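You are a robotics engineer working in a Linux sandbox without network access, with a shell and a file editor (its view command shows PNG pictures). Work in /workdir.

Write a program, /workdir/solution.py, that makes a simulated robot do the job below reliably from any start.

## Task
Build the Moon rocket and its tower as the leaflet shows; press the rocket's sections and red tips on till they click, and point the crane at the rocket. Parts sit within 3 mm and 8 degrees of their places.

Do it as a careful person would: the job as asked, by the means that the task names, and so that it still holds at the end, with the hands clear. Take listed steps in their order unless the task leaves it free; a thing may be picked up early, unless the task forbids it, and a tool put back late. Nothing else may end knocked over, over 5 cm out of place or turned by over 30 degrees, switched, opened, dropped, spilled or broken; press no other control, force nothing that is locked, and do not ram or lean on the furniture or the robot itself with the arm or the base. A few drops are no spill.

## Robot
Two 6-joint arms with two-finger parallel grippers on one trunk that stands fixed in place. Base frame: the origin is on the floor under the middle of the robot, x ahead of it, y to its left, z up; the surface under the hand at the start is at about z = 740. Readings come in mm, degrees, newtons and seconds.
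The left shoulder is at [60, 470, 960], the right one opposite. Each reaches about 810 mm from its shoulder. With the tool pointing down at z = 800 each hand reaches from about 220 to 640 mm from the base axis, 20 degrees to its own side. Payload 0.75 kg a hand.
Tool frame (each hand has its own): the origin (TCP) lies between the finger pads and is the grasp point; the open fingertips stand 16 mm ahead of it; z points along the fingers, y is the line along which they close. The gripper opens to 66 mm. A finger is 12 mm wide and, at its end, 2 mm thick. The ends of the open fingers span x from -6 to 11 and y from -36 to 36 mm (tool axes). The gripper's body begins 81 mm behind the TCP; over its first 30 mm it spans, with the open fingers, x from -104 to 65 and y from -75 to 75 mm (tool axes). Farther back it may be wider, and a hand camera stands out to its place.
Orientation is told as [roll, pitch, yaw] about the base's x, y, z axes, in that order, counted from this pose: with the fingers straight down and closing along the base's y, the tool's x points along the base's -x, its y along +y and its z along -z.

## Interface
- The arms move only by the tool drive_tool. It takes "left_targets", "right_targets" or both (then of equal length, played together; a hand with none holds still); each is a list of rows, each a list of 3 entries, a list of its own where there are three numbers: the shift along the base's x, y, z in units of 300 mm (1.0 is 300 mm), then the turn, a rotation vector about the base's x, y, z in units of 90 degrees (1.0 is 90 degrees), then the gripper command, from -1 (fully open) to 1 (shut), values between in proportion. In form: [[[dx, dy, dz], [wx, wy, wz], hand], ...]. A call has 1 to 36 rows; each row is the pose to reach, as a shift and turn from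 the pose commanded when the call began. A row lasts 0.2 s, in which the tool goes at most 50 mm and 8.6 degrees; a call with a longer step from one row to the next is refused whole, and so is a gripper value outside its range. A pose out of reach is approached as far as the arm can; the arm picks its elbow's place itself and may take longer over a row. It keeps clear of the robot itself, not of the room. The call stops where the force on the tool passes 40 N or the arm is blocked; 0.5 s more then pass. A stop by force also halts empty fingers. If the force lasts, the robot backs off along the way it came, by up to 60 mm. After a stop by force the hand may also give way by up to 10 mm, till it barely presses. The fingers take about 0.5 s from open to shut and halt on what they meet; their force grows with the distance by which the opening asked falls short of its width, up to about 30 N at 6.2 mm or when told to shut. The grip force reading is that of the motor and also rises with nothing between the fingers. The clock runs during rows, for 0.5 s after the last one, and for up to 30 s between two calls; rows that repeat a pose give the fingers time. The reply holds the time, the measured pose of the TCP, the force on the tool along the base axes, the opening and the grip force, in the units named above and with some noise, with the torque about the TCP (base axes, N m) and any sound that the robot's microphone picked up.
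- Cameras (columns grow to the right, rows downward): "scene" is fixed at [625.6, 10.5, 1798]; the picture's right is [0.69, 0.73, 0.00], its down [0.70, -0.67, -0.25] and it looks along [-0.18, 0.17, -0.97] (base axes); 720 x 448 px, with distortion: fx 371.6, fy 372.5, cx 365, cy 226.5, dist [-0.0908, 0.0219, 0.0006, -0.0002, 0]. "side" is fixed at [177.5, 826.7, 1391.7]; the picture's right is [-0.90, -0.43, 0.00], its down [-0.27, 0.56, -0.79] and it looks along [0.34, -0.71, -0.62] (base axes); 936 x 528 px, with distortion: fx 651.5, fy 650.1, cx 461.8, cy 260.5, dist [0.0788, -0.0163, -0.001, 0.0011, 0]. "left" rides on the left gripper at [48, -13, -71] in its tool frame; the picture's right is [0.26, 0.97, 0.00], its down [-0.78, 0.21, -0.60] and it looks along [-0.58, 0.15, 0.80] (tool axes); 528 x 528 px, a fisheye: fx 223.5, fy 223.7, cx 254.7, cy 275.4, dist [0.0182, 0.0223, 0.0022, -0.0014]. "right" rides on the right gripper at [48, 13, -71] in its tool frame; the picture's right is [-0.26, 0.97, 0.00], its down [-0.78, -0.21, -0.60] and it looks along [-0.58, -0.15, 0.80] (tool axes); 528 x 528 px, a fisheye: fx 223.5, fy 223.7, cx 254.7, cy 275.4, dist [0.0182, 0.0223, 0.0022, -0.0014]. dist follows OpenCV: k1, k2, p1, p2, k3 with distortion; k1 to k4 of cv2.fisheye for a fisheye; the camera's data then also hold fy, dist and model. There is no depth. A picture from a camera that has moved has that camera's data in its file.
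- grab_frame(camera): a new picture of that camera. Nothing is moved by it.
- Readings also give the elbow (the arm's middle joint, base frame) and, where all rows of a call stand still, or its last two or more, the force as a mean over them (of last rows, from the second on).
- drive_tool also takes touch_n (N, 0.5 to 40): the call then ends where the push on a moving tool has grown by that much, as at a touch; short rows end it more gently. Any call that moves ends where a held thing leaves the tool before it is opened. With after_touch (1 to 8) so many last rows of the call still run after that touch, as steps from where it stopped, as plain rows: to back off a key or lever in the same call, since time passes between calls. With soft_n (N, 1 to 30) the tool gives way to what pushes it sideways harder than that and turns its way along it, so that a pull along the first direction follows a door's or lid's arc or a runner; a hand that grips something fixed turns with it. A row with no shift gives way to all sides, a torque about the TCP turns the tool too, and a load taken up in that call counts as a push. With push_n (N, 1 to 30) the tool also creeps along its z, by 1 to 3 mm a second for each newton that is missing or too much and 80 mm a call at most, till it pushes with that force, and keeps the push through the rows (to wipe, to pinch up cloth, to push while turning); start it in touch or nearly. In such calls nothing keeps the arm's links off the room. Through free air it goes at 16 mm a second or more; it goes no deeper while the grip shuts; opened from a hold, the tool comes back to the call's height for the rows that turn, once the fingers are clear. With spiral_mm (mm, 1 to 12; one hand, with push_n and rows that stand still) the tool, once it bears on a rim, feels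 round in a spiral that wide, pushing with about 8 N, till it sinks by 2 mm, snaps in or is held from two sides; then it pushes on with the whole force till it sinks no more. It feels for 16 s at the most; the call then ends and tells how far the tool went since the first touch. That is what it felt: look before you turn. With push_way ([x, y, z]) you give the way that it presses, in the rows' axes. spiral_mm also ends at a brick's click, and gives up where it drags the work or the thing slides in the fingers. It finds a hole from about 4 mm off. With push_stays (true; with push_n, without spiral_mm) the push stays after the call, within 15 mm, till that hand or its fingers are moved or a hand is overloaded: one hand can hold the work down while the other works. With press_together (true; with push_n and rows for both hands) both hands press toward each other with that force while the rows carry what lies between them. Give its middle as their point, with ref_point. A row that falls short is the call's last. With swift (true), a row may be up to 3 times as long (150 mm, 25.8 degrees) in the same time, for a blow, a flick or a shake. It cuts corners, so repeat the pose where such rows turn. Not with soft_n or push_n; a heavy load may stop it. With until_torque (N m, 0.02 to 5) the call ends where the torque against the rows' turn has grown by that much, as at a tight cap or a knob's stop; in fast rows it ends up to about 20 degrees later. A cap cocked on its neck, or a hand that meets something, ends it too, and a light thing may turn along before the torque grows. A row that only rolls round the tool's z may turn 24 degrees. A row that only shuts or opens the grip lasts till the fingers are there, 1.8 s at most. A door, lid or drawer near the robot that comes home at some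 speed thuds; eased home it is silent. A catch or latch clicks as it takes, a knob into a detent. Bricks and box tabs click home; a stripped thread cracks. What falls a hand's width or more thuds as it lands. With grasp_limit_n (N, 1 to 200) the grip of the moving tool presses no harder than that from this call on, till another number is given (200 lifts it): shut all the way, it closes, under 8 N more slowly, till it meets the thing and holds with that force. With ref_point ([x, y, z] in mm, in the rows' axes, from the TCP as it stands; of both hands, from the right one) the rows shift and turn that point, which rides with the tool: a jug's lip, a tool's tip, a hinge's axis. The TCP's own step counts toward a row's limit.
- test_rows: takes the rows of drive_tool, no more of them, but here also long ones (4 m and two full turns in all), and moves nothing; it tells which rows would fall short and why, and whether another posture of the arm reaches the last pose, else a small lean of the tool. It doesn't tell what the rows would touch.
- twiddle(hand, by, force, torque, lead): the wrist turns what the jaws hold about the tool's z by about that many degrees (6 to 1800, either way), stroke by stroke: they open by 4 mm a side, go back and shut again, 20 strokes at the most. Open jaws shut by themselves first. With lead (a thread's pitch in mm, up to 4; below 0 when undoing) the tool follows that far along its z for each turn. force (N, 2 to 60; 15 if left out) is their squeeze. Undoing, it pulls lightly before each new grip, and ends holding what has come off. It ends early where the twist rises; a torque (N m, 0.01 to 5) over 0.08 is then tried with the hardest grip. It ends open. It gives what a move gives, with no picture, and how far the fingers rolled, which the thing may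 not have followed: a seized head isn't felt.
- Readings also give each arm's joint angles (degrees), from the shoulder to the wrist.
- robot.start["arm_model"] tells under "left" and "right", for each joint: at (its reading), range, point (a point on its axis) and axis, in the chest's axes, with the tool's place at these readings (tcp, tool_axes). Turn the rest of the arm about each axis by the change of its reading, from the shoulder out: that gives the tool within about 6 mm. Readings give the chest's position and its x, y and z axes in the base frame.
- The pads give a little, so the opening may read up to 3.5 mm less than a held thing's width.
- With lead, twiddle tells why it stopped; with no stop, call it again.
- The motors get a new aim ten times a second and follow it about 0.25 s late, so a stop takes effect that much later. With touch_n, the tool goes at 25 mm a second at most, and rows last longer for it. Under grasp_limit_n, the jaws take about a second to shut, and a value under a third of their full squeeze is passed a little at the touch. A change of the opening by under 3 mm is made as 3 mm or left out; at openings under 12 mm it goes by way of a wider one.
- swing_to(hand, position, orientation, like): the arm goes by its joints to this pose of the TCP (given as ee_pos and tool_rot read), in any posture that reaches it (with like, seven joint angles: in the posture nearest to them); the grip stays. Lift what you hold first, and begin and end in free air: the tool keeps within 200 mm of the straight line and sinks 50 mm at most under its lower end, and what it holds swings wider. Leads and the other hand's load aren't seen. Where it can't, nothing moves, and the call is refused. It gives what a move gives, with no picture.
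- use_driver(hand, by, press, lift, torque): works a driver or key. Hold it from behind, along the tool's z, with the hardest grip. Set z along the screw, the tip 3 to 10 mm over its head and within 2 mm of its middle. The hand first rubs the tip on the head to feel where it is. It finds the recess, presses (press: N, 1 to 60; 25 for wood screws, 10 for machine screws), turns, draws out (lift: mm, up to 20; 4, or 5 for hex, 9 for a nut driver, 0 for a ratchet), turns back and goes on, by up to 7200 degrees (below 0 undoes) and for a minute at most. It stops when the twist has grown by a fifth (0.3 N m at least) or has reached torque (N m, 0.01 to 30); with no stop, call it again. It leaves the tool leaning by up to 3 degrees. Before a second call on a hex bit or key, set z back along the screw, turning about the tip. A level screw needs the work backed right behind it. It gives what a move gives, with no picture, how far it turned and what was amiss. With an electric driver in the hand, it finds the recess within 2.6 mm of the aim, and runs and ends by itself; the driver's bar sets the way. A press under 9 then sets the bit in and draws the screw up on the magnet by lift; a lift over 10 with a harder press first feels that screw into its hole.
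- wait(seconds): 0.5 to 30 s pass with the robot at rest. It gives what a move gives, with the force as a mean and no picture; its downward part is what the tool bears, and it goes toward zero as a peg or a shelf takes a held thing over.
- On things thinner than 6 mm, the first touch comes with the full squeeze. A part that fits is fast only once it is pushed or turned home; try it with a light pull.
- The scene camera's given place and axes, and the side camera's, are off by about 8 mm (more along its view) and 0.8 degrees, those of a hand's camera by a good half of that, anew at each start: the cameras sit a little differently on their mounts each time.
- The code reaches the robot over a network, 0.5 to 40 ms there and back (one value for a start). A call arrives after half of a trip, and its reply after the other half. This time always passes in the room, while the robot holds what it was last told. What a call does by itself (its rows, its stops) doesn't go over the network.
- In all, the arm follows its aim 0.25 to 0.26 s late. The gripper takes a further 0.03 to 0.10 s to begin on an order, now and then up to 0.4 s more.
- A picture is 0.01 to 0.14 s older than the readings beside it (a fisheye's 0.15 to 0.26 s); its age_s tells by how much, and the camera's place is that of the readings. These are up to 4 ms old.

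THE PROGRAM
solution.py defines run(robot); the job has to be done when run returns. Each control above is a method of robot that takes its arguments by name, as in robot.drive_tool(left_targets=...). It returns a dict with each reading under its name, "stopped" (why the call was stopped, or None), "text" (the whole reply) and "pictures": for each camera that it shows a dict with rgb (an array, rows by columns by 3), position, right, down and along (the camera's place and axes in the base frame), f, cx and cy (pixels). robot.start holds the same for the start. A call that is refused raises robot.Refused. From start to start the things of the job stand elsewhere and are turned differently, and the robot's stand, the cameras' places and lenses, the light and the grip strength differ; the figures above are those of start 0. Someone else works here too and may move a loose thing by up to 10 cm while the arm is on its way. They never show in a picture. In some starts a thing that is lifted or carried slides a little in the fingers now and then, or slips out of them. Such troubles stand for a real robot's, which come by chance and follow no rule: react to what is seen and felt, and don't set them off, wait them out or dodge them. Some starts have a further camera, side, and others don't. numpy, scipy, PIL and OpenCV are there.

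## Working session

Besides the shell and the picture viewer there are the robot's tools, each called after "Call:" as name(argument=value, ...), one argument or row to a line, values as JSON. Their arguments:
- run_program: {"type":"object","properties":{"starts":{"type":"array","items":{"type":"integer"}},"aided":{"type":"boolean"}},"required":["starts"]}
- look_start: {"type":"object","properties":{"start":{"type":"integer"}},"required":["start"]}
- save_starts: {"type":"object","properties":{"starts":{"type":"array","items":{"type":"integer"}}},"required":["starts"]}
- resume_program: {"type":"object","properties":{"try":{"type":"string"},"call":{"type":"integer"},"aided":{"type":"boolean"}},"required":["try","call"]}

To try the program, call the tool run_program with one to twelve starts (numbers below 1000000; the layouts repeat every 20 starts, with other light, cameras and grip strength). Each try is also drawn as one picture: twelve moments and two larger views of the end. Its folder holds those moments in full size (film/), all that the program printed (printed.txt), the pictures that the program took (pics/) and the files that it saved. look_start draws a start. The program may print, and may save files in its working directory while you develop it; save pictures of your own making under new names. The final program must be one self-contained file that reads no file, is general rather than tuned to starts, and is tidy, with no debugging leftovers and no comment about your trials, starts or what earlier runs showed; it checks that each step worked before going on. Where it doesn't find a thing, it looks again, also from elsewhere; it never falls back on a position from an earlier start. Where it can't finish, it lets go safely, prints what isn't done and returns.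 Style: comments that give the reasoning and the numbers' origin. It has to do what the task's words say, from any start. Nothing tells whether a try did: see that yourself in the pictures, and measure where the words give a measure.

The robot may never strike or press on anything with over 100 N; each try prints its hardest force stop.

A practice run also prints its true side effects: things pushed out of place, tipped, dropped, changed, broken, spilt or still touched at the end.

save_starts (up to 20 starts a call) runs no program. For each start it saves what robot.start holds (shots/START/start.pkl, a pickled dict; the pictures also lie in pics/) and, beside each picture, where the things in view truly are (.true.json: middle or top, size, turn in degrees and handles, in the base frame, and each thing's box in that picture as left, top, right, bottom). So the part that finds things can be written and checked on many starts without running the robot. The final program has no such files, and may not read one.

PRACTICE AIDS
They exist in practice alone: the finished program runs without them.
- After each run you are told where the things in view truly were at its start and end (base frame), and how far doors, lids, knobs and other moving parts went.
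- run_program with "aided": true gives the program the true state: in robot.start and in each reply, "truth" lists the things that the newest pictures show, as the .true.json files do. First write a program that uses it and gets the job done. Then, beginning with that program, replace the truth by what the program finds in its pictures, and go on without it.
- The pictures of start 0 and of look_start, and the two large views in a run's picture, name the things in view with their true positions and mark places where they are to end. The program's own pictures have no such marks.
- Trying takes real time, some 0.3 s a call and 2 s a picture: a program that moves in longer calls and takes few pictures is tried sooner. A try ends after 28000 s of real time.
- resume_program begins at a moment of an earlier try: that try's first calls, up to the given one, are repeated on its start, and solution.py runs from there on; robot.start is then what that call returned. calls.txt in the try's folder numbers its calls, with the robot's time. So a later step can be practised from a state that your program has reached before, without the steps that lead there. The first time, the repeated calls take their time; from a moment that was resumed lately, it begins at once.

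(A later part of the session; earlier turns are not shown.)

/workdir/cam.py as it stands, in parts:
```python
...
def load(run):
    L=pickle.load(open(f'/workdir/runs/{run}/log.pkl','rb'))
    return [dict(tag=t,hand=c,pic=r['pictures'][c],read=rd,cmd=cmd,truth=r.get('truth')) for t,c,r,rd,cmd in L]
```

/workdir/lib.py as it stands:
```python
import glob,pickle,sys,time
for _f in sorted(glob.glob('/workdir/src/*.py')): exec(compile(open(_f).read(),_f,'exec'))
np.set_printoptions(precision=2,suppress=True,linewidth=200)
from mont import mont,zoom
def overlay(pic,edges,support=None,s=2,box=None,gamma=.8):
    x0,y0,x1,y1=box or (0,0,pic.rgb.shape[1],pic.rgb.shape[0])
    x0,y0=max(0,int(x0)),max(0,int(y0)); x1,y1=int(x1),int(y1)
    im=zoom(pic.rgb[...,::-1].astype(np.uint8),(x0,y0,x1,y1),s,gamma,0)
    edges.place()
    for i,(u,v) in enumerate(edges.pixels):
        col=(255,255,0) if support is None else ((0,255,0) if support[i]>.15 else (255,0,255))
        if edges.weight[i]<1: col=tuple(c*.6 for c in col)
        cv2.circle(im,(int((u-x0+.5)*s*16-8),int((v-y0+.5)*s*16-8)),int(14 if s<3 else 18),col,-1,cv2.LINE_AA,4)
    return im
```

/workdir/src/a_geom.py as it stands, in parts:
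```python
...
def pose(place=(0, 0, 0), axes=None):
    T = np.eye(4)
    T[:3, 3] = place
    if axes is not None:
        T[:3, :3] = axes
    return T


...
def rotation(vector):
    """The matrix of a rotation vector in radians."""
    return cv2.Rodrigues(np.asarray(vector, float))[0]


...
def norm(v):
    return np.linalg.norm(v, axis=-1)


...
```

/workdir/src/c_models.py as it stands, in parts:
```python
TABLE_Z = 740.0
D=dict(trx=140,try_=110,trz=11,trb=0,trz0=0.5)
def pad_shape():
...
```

View /workdir/v/a.png

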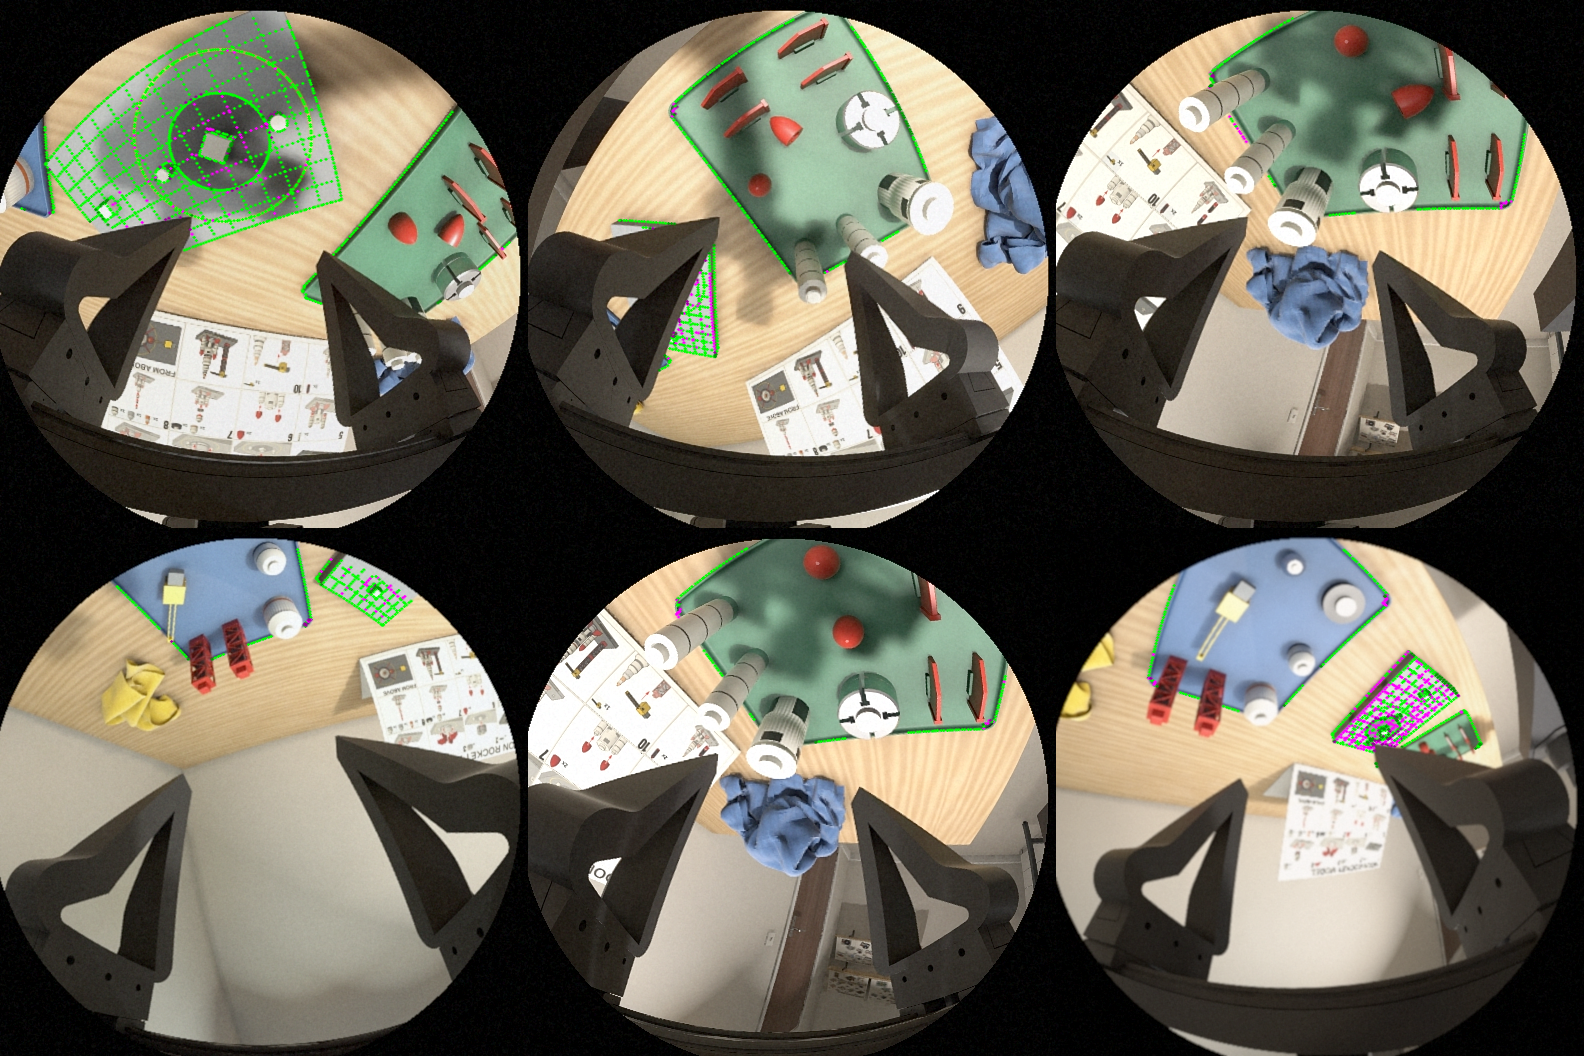

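```bash
cd /workdir; export OMP_NUM_THREADS=1; sed -i "s/D=dict(trx=140,try_=110,trz=11,trb=0,trz0=0.5)/D=dict(trx=141,try_=111,trz=8.8,trb=2,trz0=0.5)/" src/c_models.py
cat > src/e_arm.py <<'E'
# ------------------------------------------------------------------ the arm's chain

TOOL_DOWN = pose(axes=np.diag([-1.0, 1.0, -1.0]))


def tool_pose(place, angles):
    """A pose from the position and the roll, pitch and yaw of the readings."""
    return pose(place, Rotation.from_euler("xyz", angles, degrees=True).as_matrix()) @ TOOL_DOWN


class Chain:
    """One arm's kinematics, with its lengths and ranges from robot.start["arm_model"].

    The six angles (radians) are the heading of the arm, the pitch of the upper arm from upright,
    the elbow, the forearm's roll, the wrist's pitch and the tool's roll, the same way round for both arms."""

    def __init__(self, model, chest):
        joints = [0, 1, 3, 4, 5, 6]  # the third entry of the model is a joint that these arms lack
        points, at = np.array(model["point"]) + chest, np.radians(model["at"])
        self.shoulder = points[1]
        self.upper, self.fore = norm(points[3] - points[1]), norm(points[5] - points[3])
        self.hand = norm(np.array(model["tcp"]) + chest - points[5])
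        # The upper arm is cranked: shoulder and elbow aren't in line with its joint's zero.
        self.crank = np.arccos((points[3, 2] - points[1, 2]) / self.upper)
        heading = at[0] * model["axis"][0][2]
        self.crank *= np.sign((points[3] - points[1])[:2] @ (np.cos(heading), np.sin(heading)))
        self.crank -= at[1]
        self.limits = np.radians(model["range"])[joints]

    def frames(self, q):
        """Each joint's point and axis, and the tool's pose."""
        def about(axis, angle):
            return rotation(np.eye(3)[axis] * angle)

        waist = about(2, q[0])
        elbow = self.shoulder + waist @ about(1, q[1] + self.crank) @ (0, 0, self.upper)
        fore = waist @ about(1, q[1] + q[2] - np.pi / 2)
        wrist = elbow + fore[:, 0] * self.fore
        rolled = fore @ about(0, q[3])
        hand = rolled @ about(1, q[4]) @ about(0, q[5])
        tool = pose(wrist + hand[:, 0] * self.hand, np.c_[-hand[:, 2], hand[:, 1], hand[:, 0]])
        points = np.array([self.shoulder, self.shoulder, elbow, wrist, wrist, wrist])
        axes = np.array([(0, 0, 1), waist[:, 1], waist[:, 1], fore[:, 0], rolled[:, 1], hand[:, 0]])
        return points, axes, tool

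    def jacobian(self, q):
        points, axes, tool = self.frames(q)
        return np.c_[np.cross(axes, tool[:3, 3] - points), axes].T

    def stretch(self, T):
        """The wrist's distance from the shoulder, as a share of the longest."""
        return norm(T[:3, 3] - self.hand * T[:3, 2] - self.shoulder) / (self.upper + self.fore)

    def angles(self, T):
        """The angles for a tool pose, elbow up and wrist bent down; too far a wrist gives a straight arm."""
        wrist = T[:3, 3] - self.hand * T[:3, 2] - self.shoulder
        far = min(norm(wrist), self.upper + self.fore - 0.01)
        rise = np.arctan2(wrist[2], norm(wrist[:2]))
        upper = rise + np.arccos(np.clip((self.upper ** 2 + far ** 2 - self.fore ** 2) / (2 * self.upper * far), -1, 1))
        fore = rise - np.arccos(np.clip((self.fore ** 2 + far ** 2 - self.upper ** 2) / (2 * self.fore * far), -1, 1))
        heading, lift = np.arctan2(wrist[1], wrist[0]), np.pi / 2 - upper - self.crank
        hand = (rotation((0, 0, heading)) @ rotation((0, -fore, 0))).T @ np.c_[T[:3, 2], T[:3, 1], -T[:3, 0]]
        return np.array([heading, lift, np.pi / 2 - fore - lift, np.arctan2(hand[1, 0], -hand[2, 0]),
                         np.arccos(np.clip(hand[0, 0], -1, 1)), np.arctan2(hand[0, 1], hand[0, 2])])


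E
cat > t6.py <<'E'
from lib import *
C=pickle.load(open('cal.pkl','rb'))
s=pickle.load(open('shots/2/start.pkl','rb'))
ch={h:Chain(s['arm_model'][h],np.array([0,0,960.])) for h in('left','right')}
print([(c.upper,c.fore,c.hand,np.degrees(c.crank)) for c in ch.values()])
for run in ['004_start2','004_start6','004_start13']:
  for h in('left','right'):
    c=ch[h]; rows=[r for r in C if r[0]==run and r[2]==h]
    Q=[];E=[];DQ=[];CM=[]
    for _,i,_,rd,cmd,Tr,Tt,sup,n in rows:
        q=c.angles(Tr); Q.append(q); E.append(gap(Tr,Tt)); DQ.append(np.degrees(c.angles(Tt)-q)); CM.append(np.degrees(c.angles(pose(cmd[h][0],cmd[h][1]))-q))
    Q,E,DQ,CM=map(np.array,(Q,E,DQ,CM))
    print(run,h,'chk',np.degrees(q),rd[h+'_joint angles'],norm(gap(c.frames(q)[2],Tr)))
    print('  err',E[:,:3].mean(0),E[:,:3].std(0),np.degrees(E[:,3:]).mean(0),np.degrees(E[:,3:]).std(0))
    print('  dq',np.median(DQ,0),DQ.std(0)); print('  cmd-read',np.median(CM,0),CM.std(0))
    if run=='004_start6' and h=='right':
        for a,b,d in list(zip(np.degrees(Q),DQ,CM))[:24]: print('    ',a.round(0),b,d)
E
python3 t6.py
```

```text
[(np.float64(305.8476745048097), np.float64(300.0125330715369), np.float64(199.74526277236194), np.float64(11.217088055347403)), (np.float64(305.87098587476385), np.float64(300.0167995296263), np.float64(199.75680213699863), np.float64(11.216982480816071))]
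004_start2 left chk [-19.58   6.57  95.64   3.92  83.31  31.5 ] [19.6, 6.5, 0.0, 95.7, -3.9, 83.3, -31.5] 1.3923744963577024e-13
  err [-0.88  1.33  1.42] [3.02 6.62 3.12] [0.56 0.17 0.78] [1.3  0.64 0.29]
  dq [-0.02 -0.03 -0.34  0.51  0.82 -1.2 ] [1.89 1.31 1.32 1.37 1.24 2.09]
  cmd-read [-0.4   0.11 -0.21  1.05 -0.49 -0.65] [0.33 0.73 0.68 0.83 0.86 0.83]
004_start2 right chk [ 43.33   0.5  105.68  -5.87  35.28  10.26] [43.4, 0.5, 0.0, 105.6, -5.9, 35.4, 10.3] 1.3024726911677141e-13
  err [-4.96  9.01  5.1 ] [3.53 3.46 3.31] [-0.5  -4.27  3.78] [0.71 0.67 0.82]
  dq [ 2.   -0.9   0.96 -3.34 -2.62 -1.2 ] [0.22 0.31 0.72 0.53 0.64 0.61]
  cmd-read [ 0.54 -0.12 -0.25 -1.41 -0.76  1.  ] [0.23 0.91 1.06 0.76 1.21 0.89]
004_start6 left chk [-27.65   2.34 111.87   5.25  39.29 -11.48] [27.6, 2.4, 0.0, 111.8, -5.3, 39.4, 11.5] 6.391360959280201e-16
  err [2.22 2.02 1.04] [2.94 2.89 2.67] [ 1.9   0.31 -2.07] [0.75 0.72 0.39]
  dq [ 0.08  0.73 -1.4   1.22  2.12  1.55] [0.84 0.58 1.03 0.91 0.58 1.12]
  cmd-read [-0.21  0.15 -0.43  0.85 -0.17 -0.62] [0.39 0.65 0.64 0.93 0.71 0.81]
004_start6 right chk [35.37 20.04 71.   -2.3  87.72 59.27] [35.4, 20.2, 0.0, 70.7, -2.3, 87.9, 59.3] 1.7053033639406755e-13
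  err [ 1.18 -4.7   4.12] [2.88 2.9  2.19] [ 0.87  3.08 -4.62] [0.84 1.11 0.66]
  dq [-0.99 -0.17 -0.56  1.82  1.91  3.89] [0.39 0.77 1.14 0.37 1.01 0.5 ]
  cmd-read [ 0.3  -0.66  0.37 -0.9  -0.88  0.6 ] [0.26 1.06 1.4  0.61 1.24 0.83]
     [ 57.  54.  41. -25.  71.  38.] [-0.87 -0.29 -0.07  1.57  1.33  3.96] [ 0.51  0.19 -0.53 -0.67  0.62  0.76]
     [59. 49. 47. -0. 63.  3.] [-1.06 -0.19 -0.58  1.93  1.92  3.79] [ 0.6  -1.16 -0.48 -0.85 -0.01  0.56]
     [53. 54. 39.  3. 72. -6.] [-0.92 -0.15 -0.76  1.62  2.04  4.11] [ 0.37 -0.15 -0.05 -1.19 -0.68  0.47]
     [ 57.  54.  41.   7.  77. -33.] [-1.12 -0.06 -0.86  1.92  2.15  3.82] [ 0.6  -1.57  2.39 -1.05 -2.36  0.15]
     [60. 50. 49. -7. 53. 14.] [-0.98 -0.26 -0.17  1.79  1.42  3.87] [ 0.66 -1.8   0.75 -1.41 -0.93  1.8 ]
     [ 53.  44.  68.  19.  57. -54.] [-1.2  -0.29 -0.42  2.01  2.07  3.73] [ 0.2  -1.64  1.78 -0.93 -2.15  0.29]
     [52. 40. 62. -1. 43.  2.] [-0.94 -0.29 -0.25  1.7   1.67  3.99] [ 0.6  -1.02  0.4  -1.52 -0.8   1.66]
     [ 56.  44.  53.  26.  40. -34.] [-1.21 -0.52  0.55  2.62  1.03  3.21] [ 0.69 -0.96  1.19 -1.35 -1.85  1.06]
     [ 49.  49.  43.  40.  66. -63.] [-1.28 -0.37  0.23  2.34  1.3   3.58] [ 0.19 -2.1   3.23 -0.36 -3.   -1.34]
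     [61. 49. 45. -3. 62. 27.] [-0.98  0.06 -1.    1.81  2.05  3.86] [ 0.39  0.29 -1.05 -0.61  0.37  0.77]
     [ 44.  36.  80.  58.  41. -85.] [-1.06 -0.22 -0.27  1.82  1.55  4.21] [ 0.09 -1.2   1.47  0.5  -1.86 -1.1 ]
     [ 44.  41.  65.  46.  51. -71.] [-1.09 -0.22 -0.11  1.98  1.51  3.96] [ 0.03 -0.96  1.4  -0.28 -2.38 -0.11]
     [ 59.  44.  60.   5.  51. -10.] [-1.11 -0.39 -0.07  2.42  1.53  3.28] [ 0.51  0.06 -0.32 -1.6  -0.65  1.85]
     [59. 45. 66.  6. 43. -6.] [-1.   -0.31 -0.38  1.91  1.9   3.82] [ 0.47  0.18  0.4  -1.53 -0.89  2.12]
     [ 49.  40.  62.  19.  47. -31.] [-1.01 -0.26 -0.14  1.86  1.45  3.96] [ 0.28 -1.74  0.18 -1.08 -1.45  0.8 ]
     [60. 46. 47. -3. 81. 31.] [-1.13  0.13 -1.33  2.07  2.36  3.51] [ 0.3   0.44 -0.96 -0.27  0.38  0.56]
     [ 62.  53.  41. -14.  79.  37.] [-1.04  0.   -0.85  1.94  1.88  3.52] [ 0.38  0.67 -1.53 -0.31  0.78  0.78]
     [ 49.  50.  47.  13.  55. -23.] [-0.98 -0.21 -0.27  1.63  1.78  4.21] [ 0.21 -0.8   0.93 -1.04 -1.14  0.67]
     [ 56.  55.  35.   9.  85. -49.] [-1.21  0.04 -0.98  2.06  2.11  3.78] [ 0.54 -2.58  4.77 -1.16 -3.84 -0.35]
     [ 48.  52.  44.  25.  77. -70.] [-1.25 -0.07 -0.65  2.01  2.    3.91] [ 0.09 -3.59  4.18 -0.51 -3.56 -1.12]
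     [ 51.  56.  39.   9.  65. -18.] [-0.96 -0.37 -0.11  1.71  1.54  4.08] [ 0.67 -0.55  0.73 -1.13 -1.35  1.02]
     [ 63.  43.  54. -17.  67.  45.] [-0.89 -0.08 -0.51  1.59  1.61  3.99] [ 0.1  -1.17 -0.47 -0.09  0.64  0.66]
     [ 62.  45.  54. -35.  51.  54.] [-0.94 -0.02 -0.64  1.88  1.7   3.69] [-0.3   0.17 -0.93 -0.36  0.22  0.77]
     [ 54.  42.  67.  43.  41. -62.] [-1.06 -0.28 -0.11  1.9   1.47  3.92] [ 0.04 -0.72  0.97 -0.   -2.19 -0.58]
004_start13 left chk [-17.6   16.31  82.44   3.83  86.54  32.25] [17.7, 16.3, 0.0, 82.5, -3.8, 86.6, -32.2] 2.3437156499981734e-13
  err [-0.56 -0.73  3.75] [2.12 5.8  2.31] [ 0.57 -0.52 -5.31] [1.93 1.45 0.63]
  dq [ 0.12 -0.43  0.04 -0.49  0.27  5.95] [1.08 1.31 1.26 1.04 1.15 0.96]
  cmd-read [-0.34 -0.01 -0.38  1.07 -0.33 -0.75] [0.33 0.73 0.76 0.79 0.85 0.76]
004_start13 right chk [34.08 22.28 67.79 -1.84 88.71 59.05] [34.0, 22.2, 0.0, 67.9, -1.8, 88.7, 58.9] 1.6327043100584343e-13
  err [ 0.42 -2.45  0.24] [2.59 2.64 2.18] [-2.14  0.76  1.72] [0.75 0.5  0.89]
  dq [-0.14  1.39 -2.83 -0.57  3.67 -1.44] [0.31 0.5  0.95 0.45 0.61 0.75]
  cmd-read [ 0.44  0.03 -0.83 -1.05 -0.28  0.58] [0.21 0.93 1.17 0.57 1.19 0.64]
```

```bash
cd /workdir; ls -la . src runs; wc -l src/*.py *.py
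```

```text
.:
total 1300
drwxr-xr-x  8 agent agent    4096 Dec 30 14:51 .
drwxr-xr-x 22 root  root     4096 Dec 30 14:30 ..
-rw-r--r--  1 agent agent    3619 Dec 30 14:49 ba.py
-rw-r--r--  1 agent agent 1229145 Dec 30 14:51 cal.pkl
-rw-r--r--  1 agent agent    1324 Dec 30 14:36 cam.py
-rw-r--r--  1 agent agent    2284 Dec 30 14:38 exlib.py
-rw-r--r--  1 agent agent     807 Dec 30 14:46 lib.py
-rw-r--r--  1 agent agent    1269 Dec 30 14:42 mont.py
-rw-r--r--  1 agent agent     666 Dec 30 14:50 off.py
drwxr-xr-x  2 agent agent    4096 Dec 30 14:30 pics
drwxr-xr-x  7 agent agent    4096 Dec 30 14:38 runs
drwxr-xr-x 22 agent agent    4096 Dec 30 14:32 shots
-rw-r--r--  1 agent agent    3501 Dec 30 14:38 solution.py
drwxr-xr-x  2 agent agent    4096 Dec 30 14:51 src
drwxr-xr-x  3 agent agent    4096 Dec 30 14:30 start0
-rw-r--r--  1 agent agent     786 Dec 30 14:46 t1.py
-rw-r--r--  1 agent agent    1618 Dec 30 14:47 t2.py
-rw-r--r--  1 agent agent    1082 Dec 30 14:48 t3.py
-rw-r--r--  1 agent agent    1747 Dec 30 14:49 t4.py
-rw-r--r--  1 agent agent    1825 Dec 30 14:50 t5.py
-rw-r--r--  1 agent agent    1071 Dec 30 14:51 t6.py
-rw-r--r--  1 agent agent    1437 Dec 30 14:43 tri.py
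-rw-r--r--  1 agent agent     237 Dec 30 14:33 truth.py
drwxr-xr-x  2 agent agent    4096 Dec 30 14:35 v

runs:
total 28
drwxr-xr-x 7 agent agent 4096 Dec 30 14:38 .
drwxr-xr-x 8 agent agent 4096 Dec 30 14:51 ..
drwxr-xr-x 3 agent agent 4096 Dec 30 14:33 002_start12
drwxr-xr-x 4 agent agent 4096 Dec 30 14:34 003_start0
drwxr-xr-x 4 agent agent 4096 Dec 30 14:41 004_start13
drwxr-xr-x 4 agent agent 4096 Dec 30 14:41 004_start2
drwxr-xr-x 4 agent agent 4096 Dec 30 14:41 004_start6

src:
total 44
drwxr-xr-x 2 agent agent  4096 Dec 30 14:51 .
drwxr-xr-x 8 agent agent  4096 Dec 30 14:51 ..
-rw-r--r-- 1 agent agent  2110 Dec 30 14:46 a_geom.py
-rw-r--r-- 1 agent agent  7805 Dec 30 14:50 b_solids.py
-rw-r--r-- 1 agent agent  1769 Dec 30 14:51 c_models.py
-rw-r--r-- 1 agent agent 12341 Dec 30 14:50 d_vision.py
-rw-r--r-- 1 agent agent  3575 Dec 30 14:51 e_arm.py
   90 src/a_geom.py
  163 src/b_solids.py
   34 src/c_models.py
  223 src/d_vision.py
   66 src/e_arm.py
   66 ba.py
   25 cam.py
   38 exlib.py
   14 lib.py
   20 mont.py
   15 off.py
   61 solution.py
   17 t1.py
   29 t2.py
   21 t3.py
   27 t4.py
   27 t5.py
   17 t6.py
   24 tri.py
    7 truth.py
  984 total
```

```bash
cd /workdir; cat src/a_geom.py src/b_solids.py src/c_models.py
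```

```text
import itertools

import cv2
import numpy as np
from scipy.ndimage import gaussian_filter1d
from scipy.optimize import least_squares
from scipy.spatial import ConvexHull
from scipy.spatial.transform import Rotation


# ------------------------------------------------------------------ poses
# A pose is a 4 x 4 matrix; lengths are in mm, angles in degrees unless noted.

def pose(place=(0, 0, 0), axes=None):
    T = np.eye(4)
    T[:3, 3] = place
    if axes is not None:
        T[:3, :3] = axes
    return T


def shift(x=0.0, y=0.0, z=0.0):
    return pose((x, y, z))


def rotation(vector):
    """The matrix of a rotation vector in radians."""
    return cv2.Rodrigues(np.asarray(vector, float))[0]


def rotation_vector(matrix):
    return Rotation.from_matrix(matrix).as_rotvec()


def turn(axis, angle):
    return pose(axes=rotation(np.eye(3)["xyz".index(axis)] * np.radians(angle)))


def upright(x, y, z, yaw=0.0):
    return shift(x, y, z) @ turn("z", yaw)


def inverse(T):
    return pose(-T[:3, :3].T @ T[:3, 3], T[:3, :3].T)


def apply(T, points):
    return np.asarray(points, float) @ T[:3, :3].T + T[:3, 3]


def nudge(T, step):
    """Shifts a pose by step[:3] and turns it about its origin by step[3:] (radians, outer axes)."""
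    return pose(T[:3, 3] + step[:3], rotation(step[3:]) @ T[:3, :3])


def gap(T, U):
    """The step that nudges T onto U."""
    return np.r_[U[:3, 3] - T[:3, 3], rotation_vector(U[:3, :3] @ T[:3, :3].T)]


def norm(v):
    return np.linalg.norm(v, axis=-1)


def unit(v):
    return v / (norm(v)[..., None] + 1e-12)


def bearing(v):
    return np.degrees(np.arctan2(v[1], v[0]))


def yaw_of(T):
    return bearing(T[:2, 0])


def lean_of(T):
    return np.degrees(np.arccos(np.clip(T[2, 2], -1, 1)))


def wrap(angle, period=360.0):
    return (angle + period / 2) % period - period / 2


def spread(x=0.0, y=0.0, z=0.0, roll=0.0, pitch=0.0, yaw=0.0):
    """Standard deviations (mm, degrees) as a matrix whose columns are the free steps of a pose."""
    sigma = np.r_[x, y, z, np.radians([roll, pitch, yaw])]
    return np.diag(sigma)[:, sigma > 0]


# ------------------------------------------------------------------ solids
# Things are modelled as convex solids. Rays cast at them tell which edges a
# camera sees and what colours lie on both sides of each edge.

# Rough colours (RGB), and how far a picture may differ from them: bare metal
# mirrors its surroundings, and past the table anything may be behind an edge.
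PAINTS = {
    "wood": (220, 180, 130, 1.3), "green": (95, 150, 110, 1), "blue": (80, 110, 165, 1),
    "grey": (150, 152, 155, 1), "slate": (92, 92, 95, 1), "white": (225, 222, 212, 1),
    "black": (45, 45, 45, 1.5), "red": (190, 45, 35, 1), "orange": (215, 95, 35, 1),
    "yellow": (220, 185, 60, 1), "steel": (190, 190, 192, 1.5), "mirror": (120, 120, 115, 3),
    "hand": (30, 27, 22, 1.5), "unknown": (170, 160, 145, 3),
}
PAINT = {name: index for index, name in enumerate(PAINTS)}
PAINT_LOG = np.log([paint[:3] for paint in PAINTS.values()])
PAINT_SLACK = np.array([paint[3] for paint in PAINTS.values()], float)
STEP, DARK_LINE, YELLOW_LINE = range(3)


def segment(a, b, spacing=1.5):
    """Points along a straight edge, with their tangents."""
    a, b = np.asarray(a, float), np.asarray(b, float)
    count = max(1, int(round(norm(b - a) / spacing)))
    along = (np.arange(count)[:, None] + 0.5) / count
    return a + along * (b - a), np.tile(unit(b - a), (count, 1))


def circle(x, y, z, radius, spacing=1.5):
    count = max(12, 4 * int(round(radius * np.pi / 2 / spacing)))
    angle = (np.arange(count) + 0.5) * 2 * np.pi / count
    cos, sin = np.cos(angle), np.sin(angle)
    return np.c_[x + radius * cos, y + radius * sin, z + 0 * cos], np.c_[-sin, cos, 0 * cos]


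class Cone:
    """An upright cylinder or cone frustum."""

    def __init__(self, z0, z1, r0, r1, paint, top=None, x=0.0, y=0.0):
        self.z0, self.z1, self.r0, self.r1 = z0, z1, r0, r1
        self.slope = (r1 - r0) / (z1 - z0)
        self.axis = np.array([x, y, 0.0])
        self.paint, self.top = PAINT[paint], PAINT[top or paint]
        self.rims = [circle(x, y, z0, r0), circle(x, y, z1, r1)]
        self.corners = np.vstack([points for points, _ in self.rims])

    def edges(self, eye):
        x, y, z = eye - self.axis
        cos = (self.r0 + self.slope * (z - self.z0)) / (np.hypot(x, y) + 1e-9)
        if abs(cos) >= 1:
            return self.rims
        angles = np.arctan2(y, x) + np.array([-1, 1]) * np.arccos(cos)
        return self.rims + [
            segment(self.axis + (self.r0 * c, self.r0 * s, self.z0), self.axis + (self.r1 * c, self.r1 * s, self.z1))
            for c, s in zip(np.cos(angles), np.sin(angles))]

    def hit(self, eye, rays):
        """Distance (inf for a miss), surface normal and paint where each ray enters."""
        eye = eye - self.axis
        dz = np.where(abs(rays[:, 2]) < 1e-9, 1e-9, rays[:, 2])
        ends = np.sort(np.c_[(self.z0 - eye[2]) / dz, (self.z1 - eye[2]) / dz])
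        radius, growth = self.r0 + self.slope * (eye[2] - self.z0), self.slope * dz
        a = rays[:, 0] ** 2 + rays[:, 1] ** 2 - growth ** 2 + 1e-12
        b = rays[:, :2] @ eye[:2] - radius * growth
        square = b * b - a * (eye[:2] @ eye[:2] - radius ** 2)
        root = np.sqrt(np.maximum(square, 0))
        # A ray steeper than the wall (a < 0) crosses it only once.
        enter = np.where((a > 0) | (growth > 0), (-b - root) / a, -np.inf)
        leave = np.where((a > 0) | (growth < 0), (-b + root) / a, np.inf)
        flat = ends[:, 0] > enter
        depth = np.maximum(enter, ends[:, 0])
        normal = np.c_[unit(eye[:2] + depth[:, None] * rays[:, :2]), np.full(len(rays), -self.slope)]
        normal = np.where(flat[:, None], np.outer(-np.sign(dz), (0, 0, 1)), unit(normal))
        met = (square > 0) & (depth > 0) & (depth < np.minimum(leave, ends[:, 1]))
        return np.where(met, depth, np.inf), normal, np.where(flat, self.top, self.paint)

    def distance(self, points):
        """A lower bound of the distance from the solid; negative inside."""
        z = points[:, 2]
        wall = norm(points[:, :2] - self.axis[:2]) - self.r0 - self.slope * (np.clip(z, self.z0, self.z1) - self.z0)
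        return np.maximum(wall / np.hypot(1, self.slope), np.maximum(self.z0 - z, z - self.z1))


class Hull:
    """The convex hull of some corners."""

    def __init__(self, corners, paint, top=None):
        self.corners = np.array(corners, float)
        hull = ConvexHull(self.corners)
        self.planes = hull.equations[np.unique(hull.equations.round(5), axis=0, return_index=True)[1]]
        self.paints = np.where(self.planes[:, 2] > 0.7, PAINT[top or paint], PAINT[paint])
        creases = {tuple(sorted(np.delete(face, k)))
                   for i, face in enumerate(hull.simplices) for k, j in enumerate(hull.neighbors[i])
                   if hull.equations[i, :3] @ hull.equations[j, :3] < 0.999}
        self.creases = [segment(*self.corners[list(pair)]) for pair in sorted(creases)]

    def edges(self, eye):
        return self.creases

    def hit(self, eye, rays):
        height = self.planes[:, :3] @ eye + self.planes[:, 3]
        rate = rays @ self.planes[:, :3].T + 1e-12
        cross = -height / rate
        enter = np.where(rate < 0, cross, -np.inf)
        face, depth = enter.argmax(1), enter.max(1)
        met = (depth > 0) & (depth < np.where(rate > 0, cross, np.inf).min(1))
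        return np.where(met, depth, np.inf), self.planes[face, :3], self.paints[face]

    def distance(self, points):
        return (points @ self.planes[:, :3].T + self.planes[:, 3]).max(1)


def box(x0, x1, y0, y1, z0, z1, paint, top=None, yaw=0.0):
    return Hull(apply(turn("z", yaw), list(itertools.product((x0, x1), (y0, y1), (z0, z1)))), paint, top)


def lathe(*rings):
    """Cones through rings (z, radius, paint of the wall below this ring[, paint of its top])."""
    return [Cone(low[0], high[0], low[1], high[1], *high[2:])
            for low, high in zip(rings, rings[1:]) if high[0] > low[0]]


class Shape:
    """Solids, and painted lines on them as (points, tangents, kind).

    Of a rounded shape only the outline counts, since its own creases show no sharp edges."""

    def __init__(self, solids, lines=(), rounded=False):
        self.solids, self.lines, self.rounded = solids, list(lines), rounded
        corners = np.vstack([solid.corners for solid in solids])
        self.low, self.high = corners.min(0), corners.max(0)
        self.middle = (self.low + self.high) / 2
        self.radius = norm(corners - self.middle).max()

    def distance(self, points):
        return np.min([solid.distance(points) for solid in self.solids], axis=0)


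class Body:
    """A shape at a pose."""

    def __init__(self, name, shape, T):
        self.name, self.shape, self.T = name, shape, T


def cast(bodies, eye, rays):
    """For each ray the first thing met: distance, body index (-1: the table or beyond), normal, paint."""
    table = np.where(rays[:, 2] < -1e-3, (TABLE_Z - eye[2]) / np.minimum(rays[:, 2], -1e-3), 1e4)
    depth, index = table + 2, np.full(len(rays), -1)
    normal = np.tile((0.0, 0.0, 1.0), (len(rays), 1))
    paint = np.where(table < 450, PAINT["wood"], PAINT["unknown"])
    for i, body in enumerate(bodies):
        local_eye, axes = apply(inverse(body.T), eye), body.T[:3, :3]
        middle = apply(body.T, body.shape.middle) - eye
        near = np.flatnonzero(middle @ middle - np.maximum(rays @ middle, 0) ** 2 < body.shape.radius ** 2)
        local_rays = rays[near] @ axes
        for solid in body.shape.solids if len(near) else ():
            d, n, p = solid.hit(local_eye, local_rays)
            first = d < depth[near]
            at = near[first]
            depth[at], index[at], normal[at], paint[at] = d[first], i, n[first] @ axes.T, p[first]
    return depth, index, normal, paint


TABLE_Z = 740.0
D=dict(trx=141,try_=111,trz=8.8,trb=2,trz0=0.5)
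def pad_shape():
    z = 24
    solids = [box(-114, 114, -74.3, 74.3, 2, z, "slate", "grey"), Cone(z, z + 0.02, 36.7, 36.7, "slate", x=40),
              Hull(apply(upright(40, 0, z, 45), list(itertools.product((-9.1, 9.1), (-9.1, 9.1), (0, 9.9)))), "white"),
              box(-82, -68, -7, 7, z, z + 11.9, "white")]
    solids += [Cone(z, z + 11.9, 5.9, 5.9, "white", x=40 + side * 44.5) for side in (-1, 1)]
    lines = [(*circle(40, 0, z, 65.8), YELLOW_LINE)]
    lines += [(*segment((k * 230 / 12, -71, z), (k * 230 / 12, 71, z), 4), DARK_LINE) for k in range(-5, 6)]
    lines += [(*segment((-111, k * 150 / 8, z), (111, k * 150 / 8, z), 4), DARK_LINE) for k in range(-3, 4)]
    return Shape(solids, lines)


def tray_shape(paint, D=D):
    x,y,z,b,z0=D['trx'],D['try_'],D['trz'],D['trb'],D['trz0']
    solids=[box(-x+4,x-4,-y+4,y-4,0.6,4,paint)]
    for yaw,(out,along) in zip((0,90,180,270),((x,y),(y,x))*2):
        solids.append(Hull(apply(turn('z',yaw),[(a,s*(along-11),h) for a,h in((out-b,z0),(out,z),(out-3.5,z),(out-5,z0)) for s in(-1,1)]),paint))
    return Shape(solids,rounded=True)


def finger_shapes(side):
    """The blade and the knuckle of a finger, from its inner face at the tip; side is the sign of its y."""
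    def blade(z):
        back = 16 - z
        return [(x, side * y, z) for x in (7.4 + 0.198 * back, -2.4 - 0.354 * back)
                for y in (0.25 + 0.095 * back, 2.2 + 0.428 * back)]

    knuckle = [(x, side * y, z) for y in (5.5, 31)
               for x, z in ((19, -37), (29, -43), (31, -53), (26, -63), (22, -85), (-26, -85), (-30, -54), (10, -54))]
    return Shape([Hull(blade(16) + blade(-55), "hand")], rounded=True), Shape([Hull(knuckle, "hand")])
```

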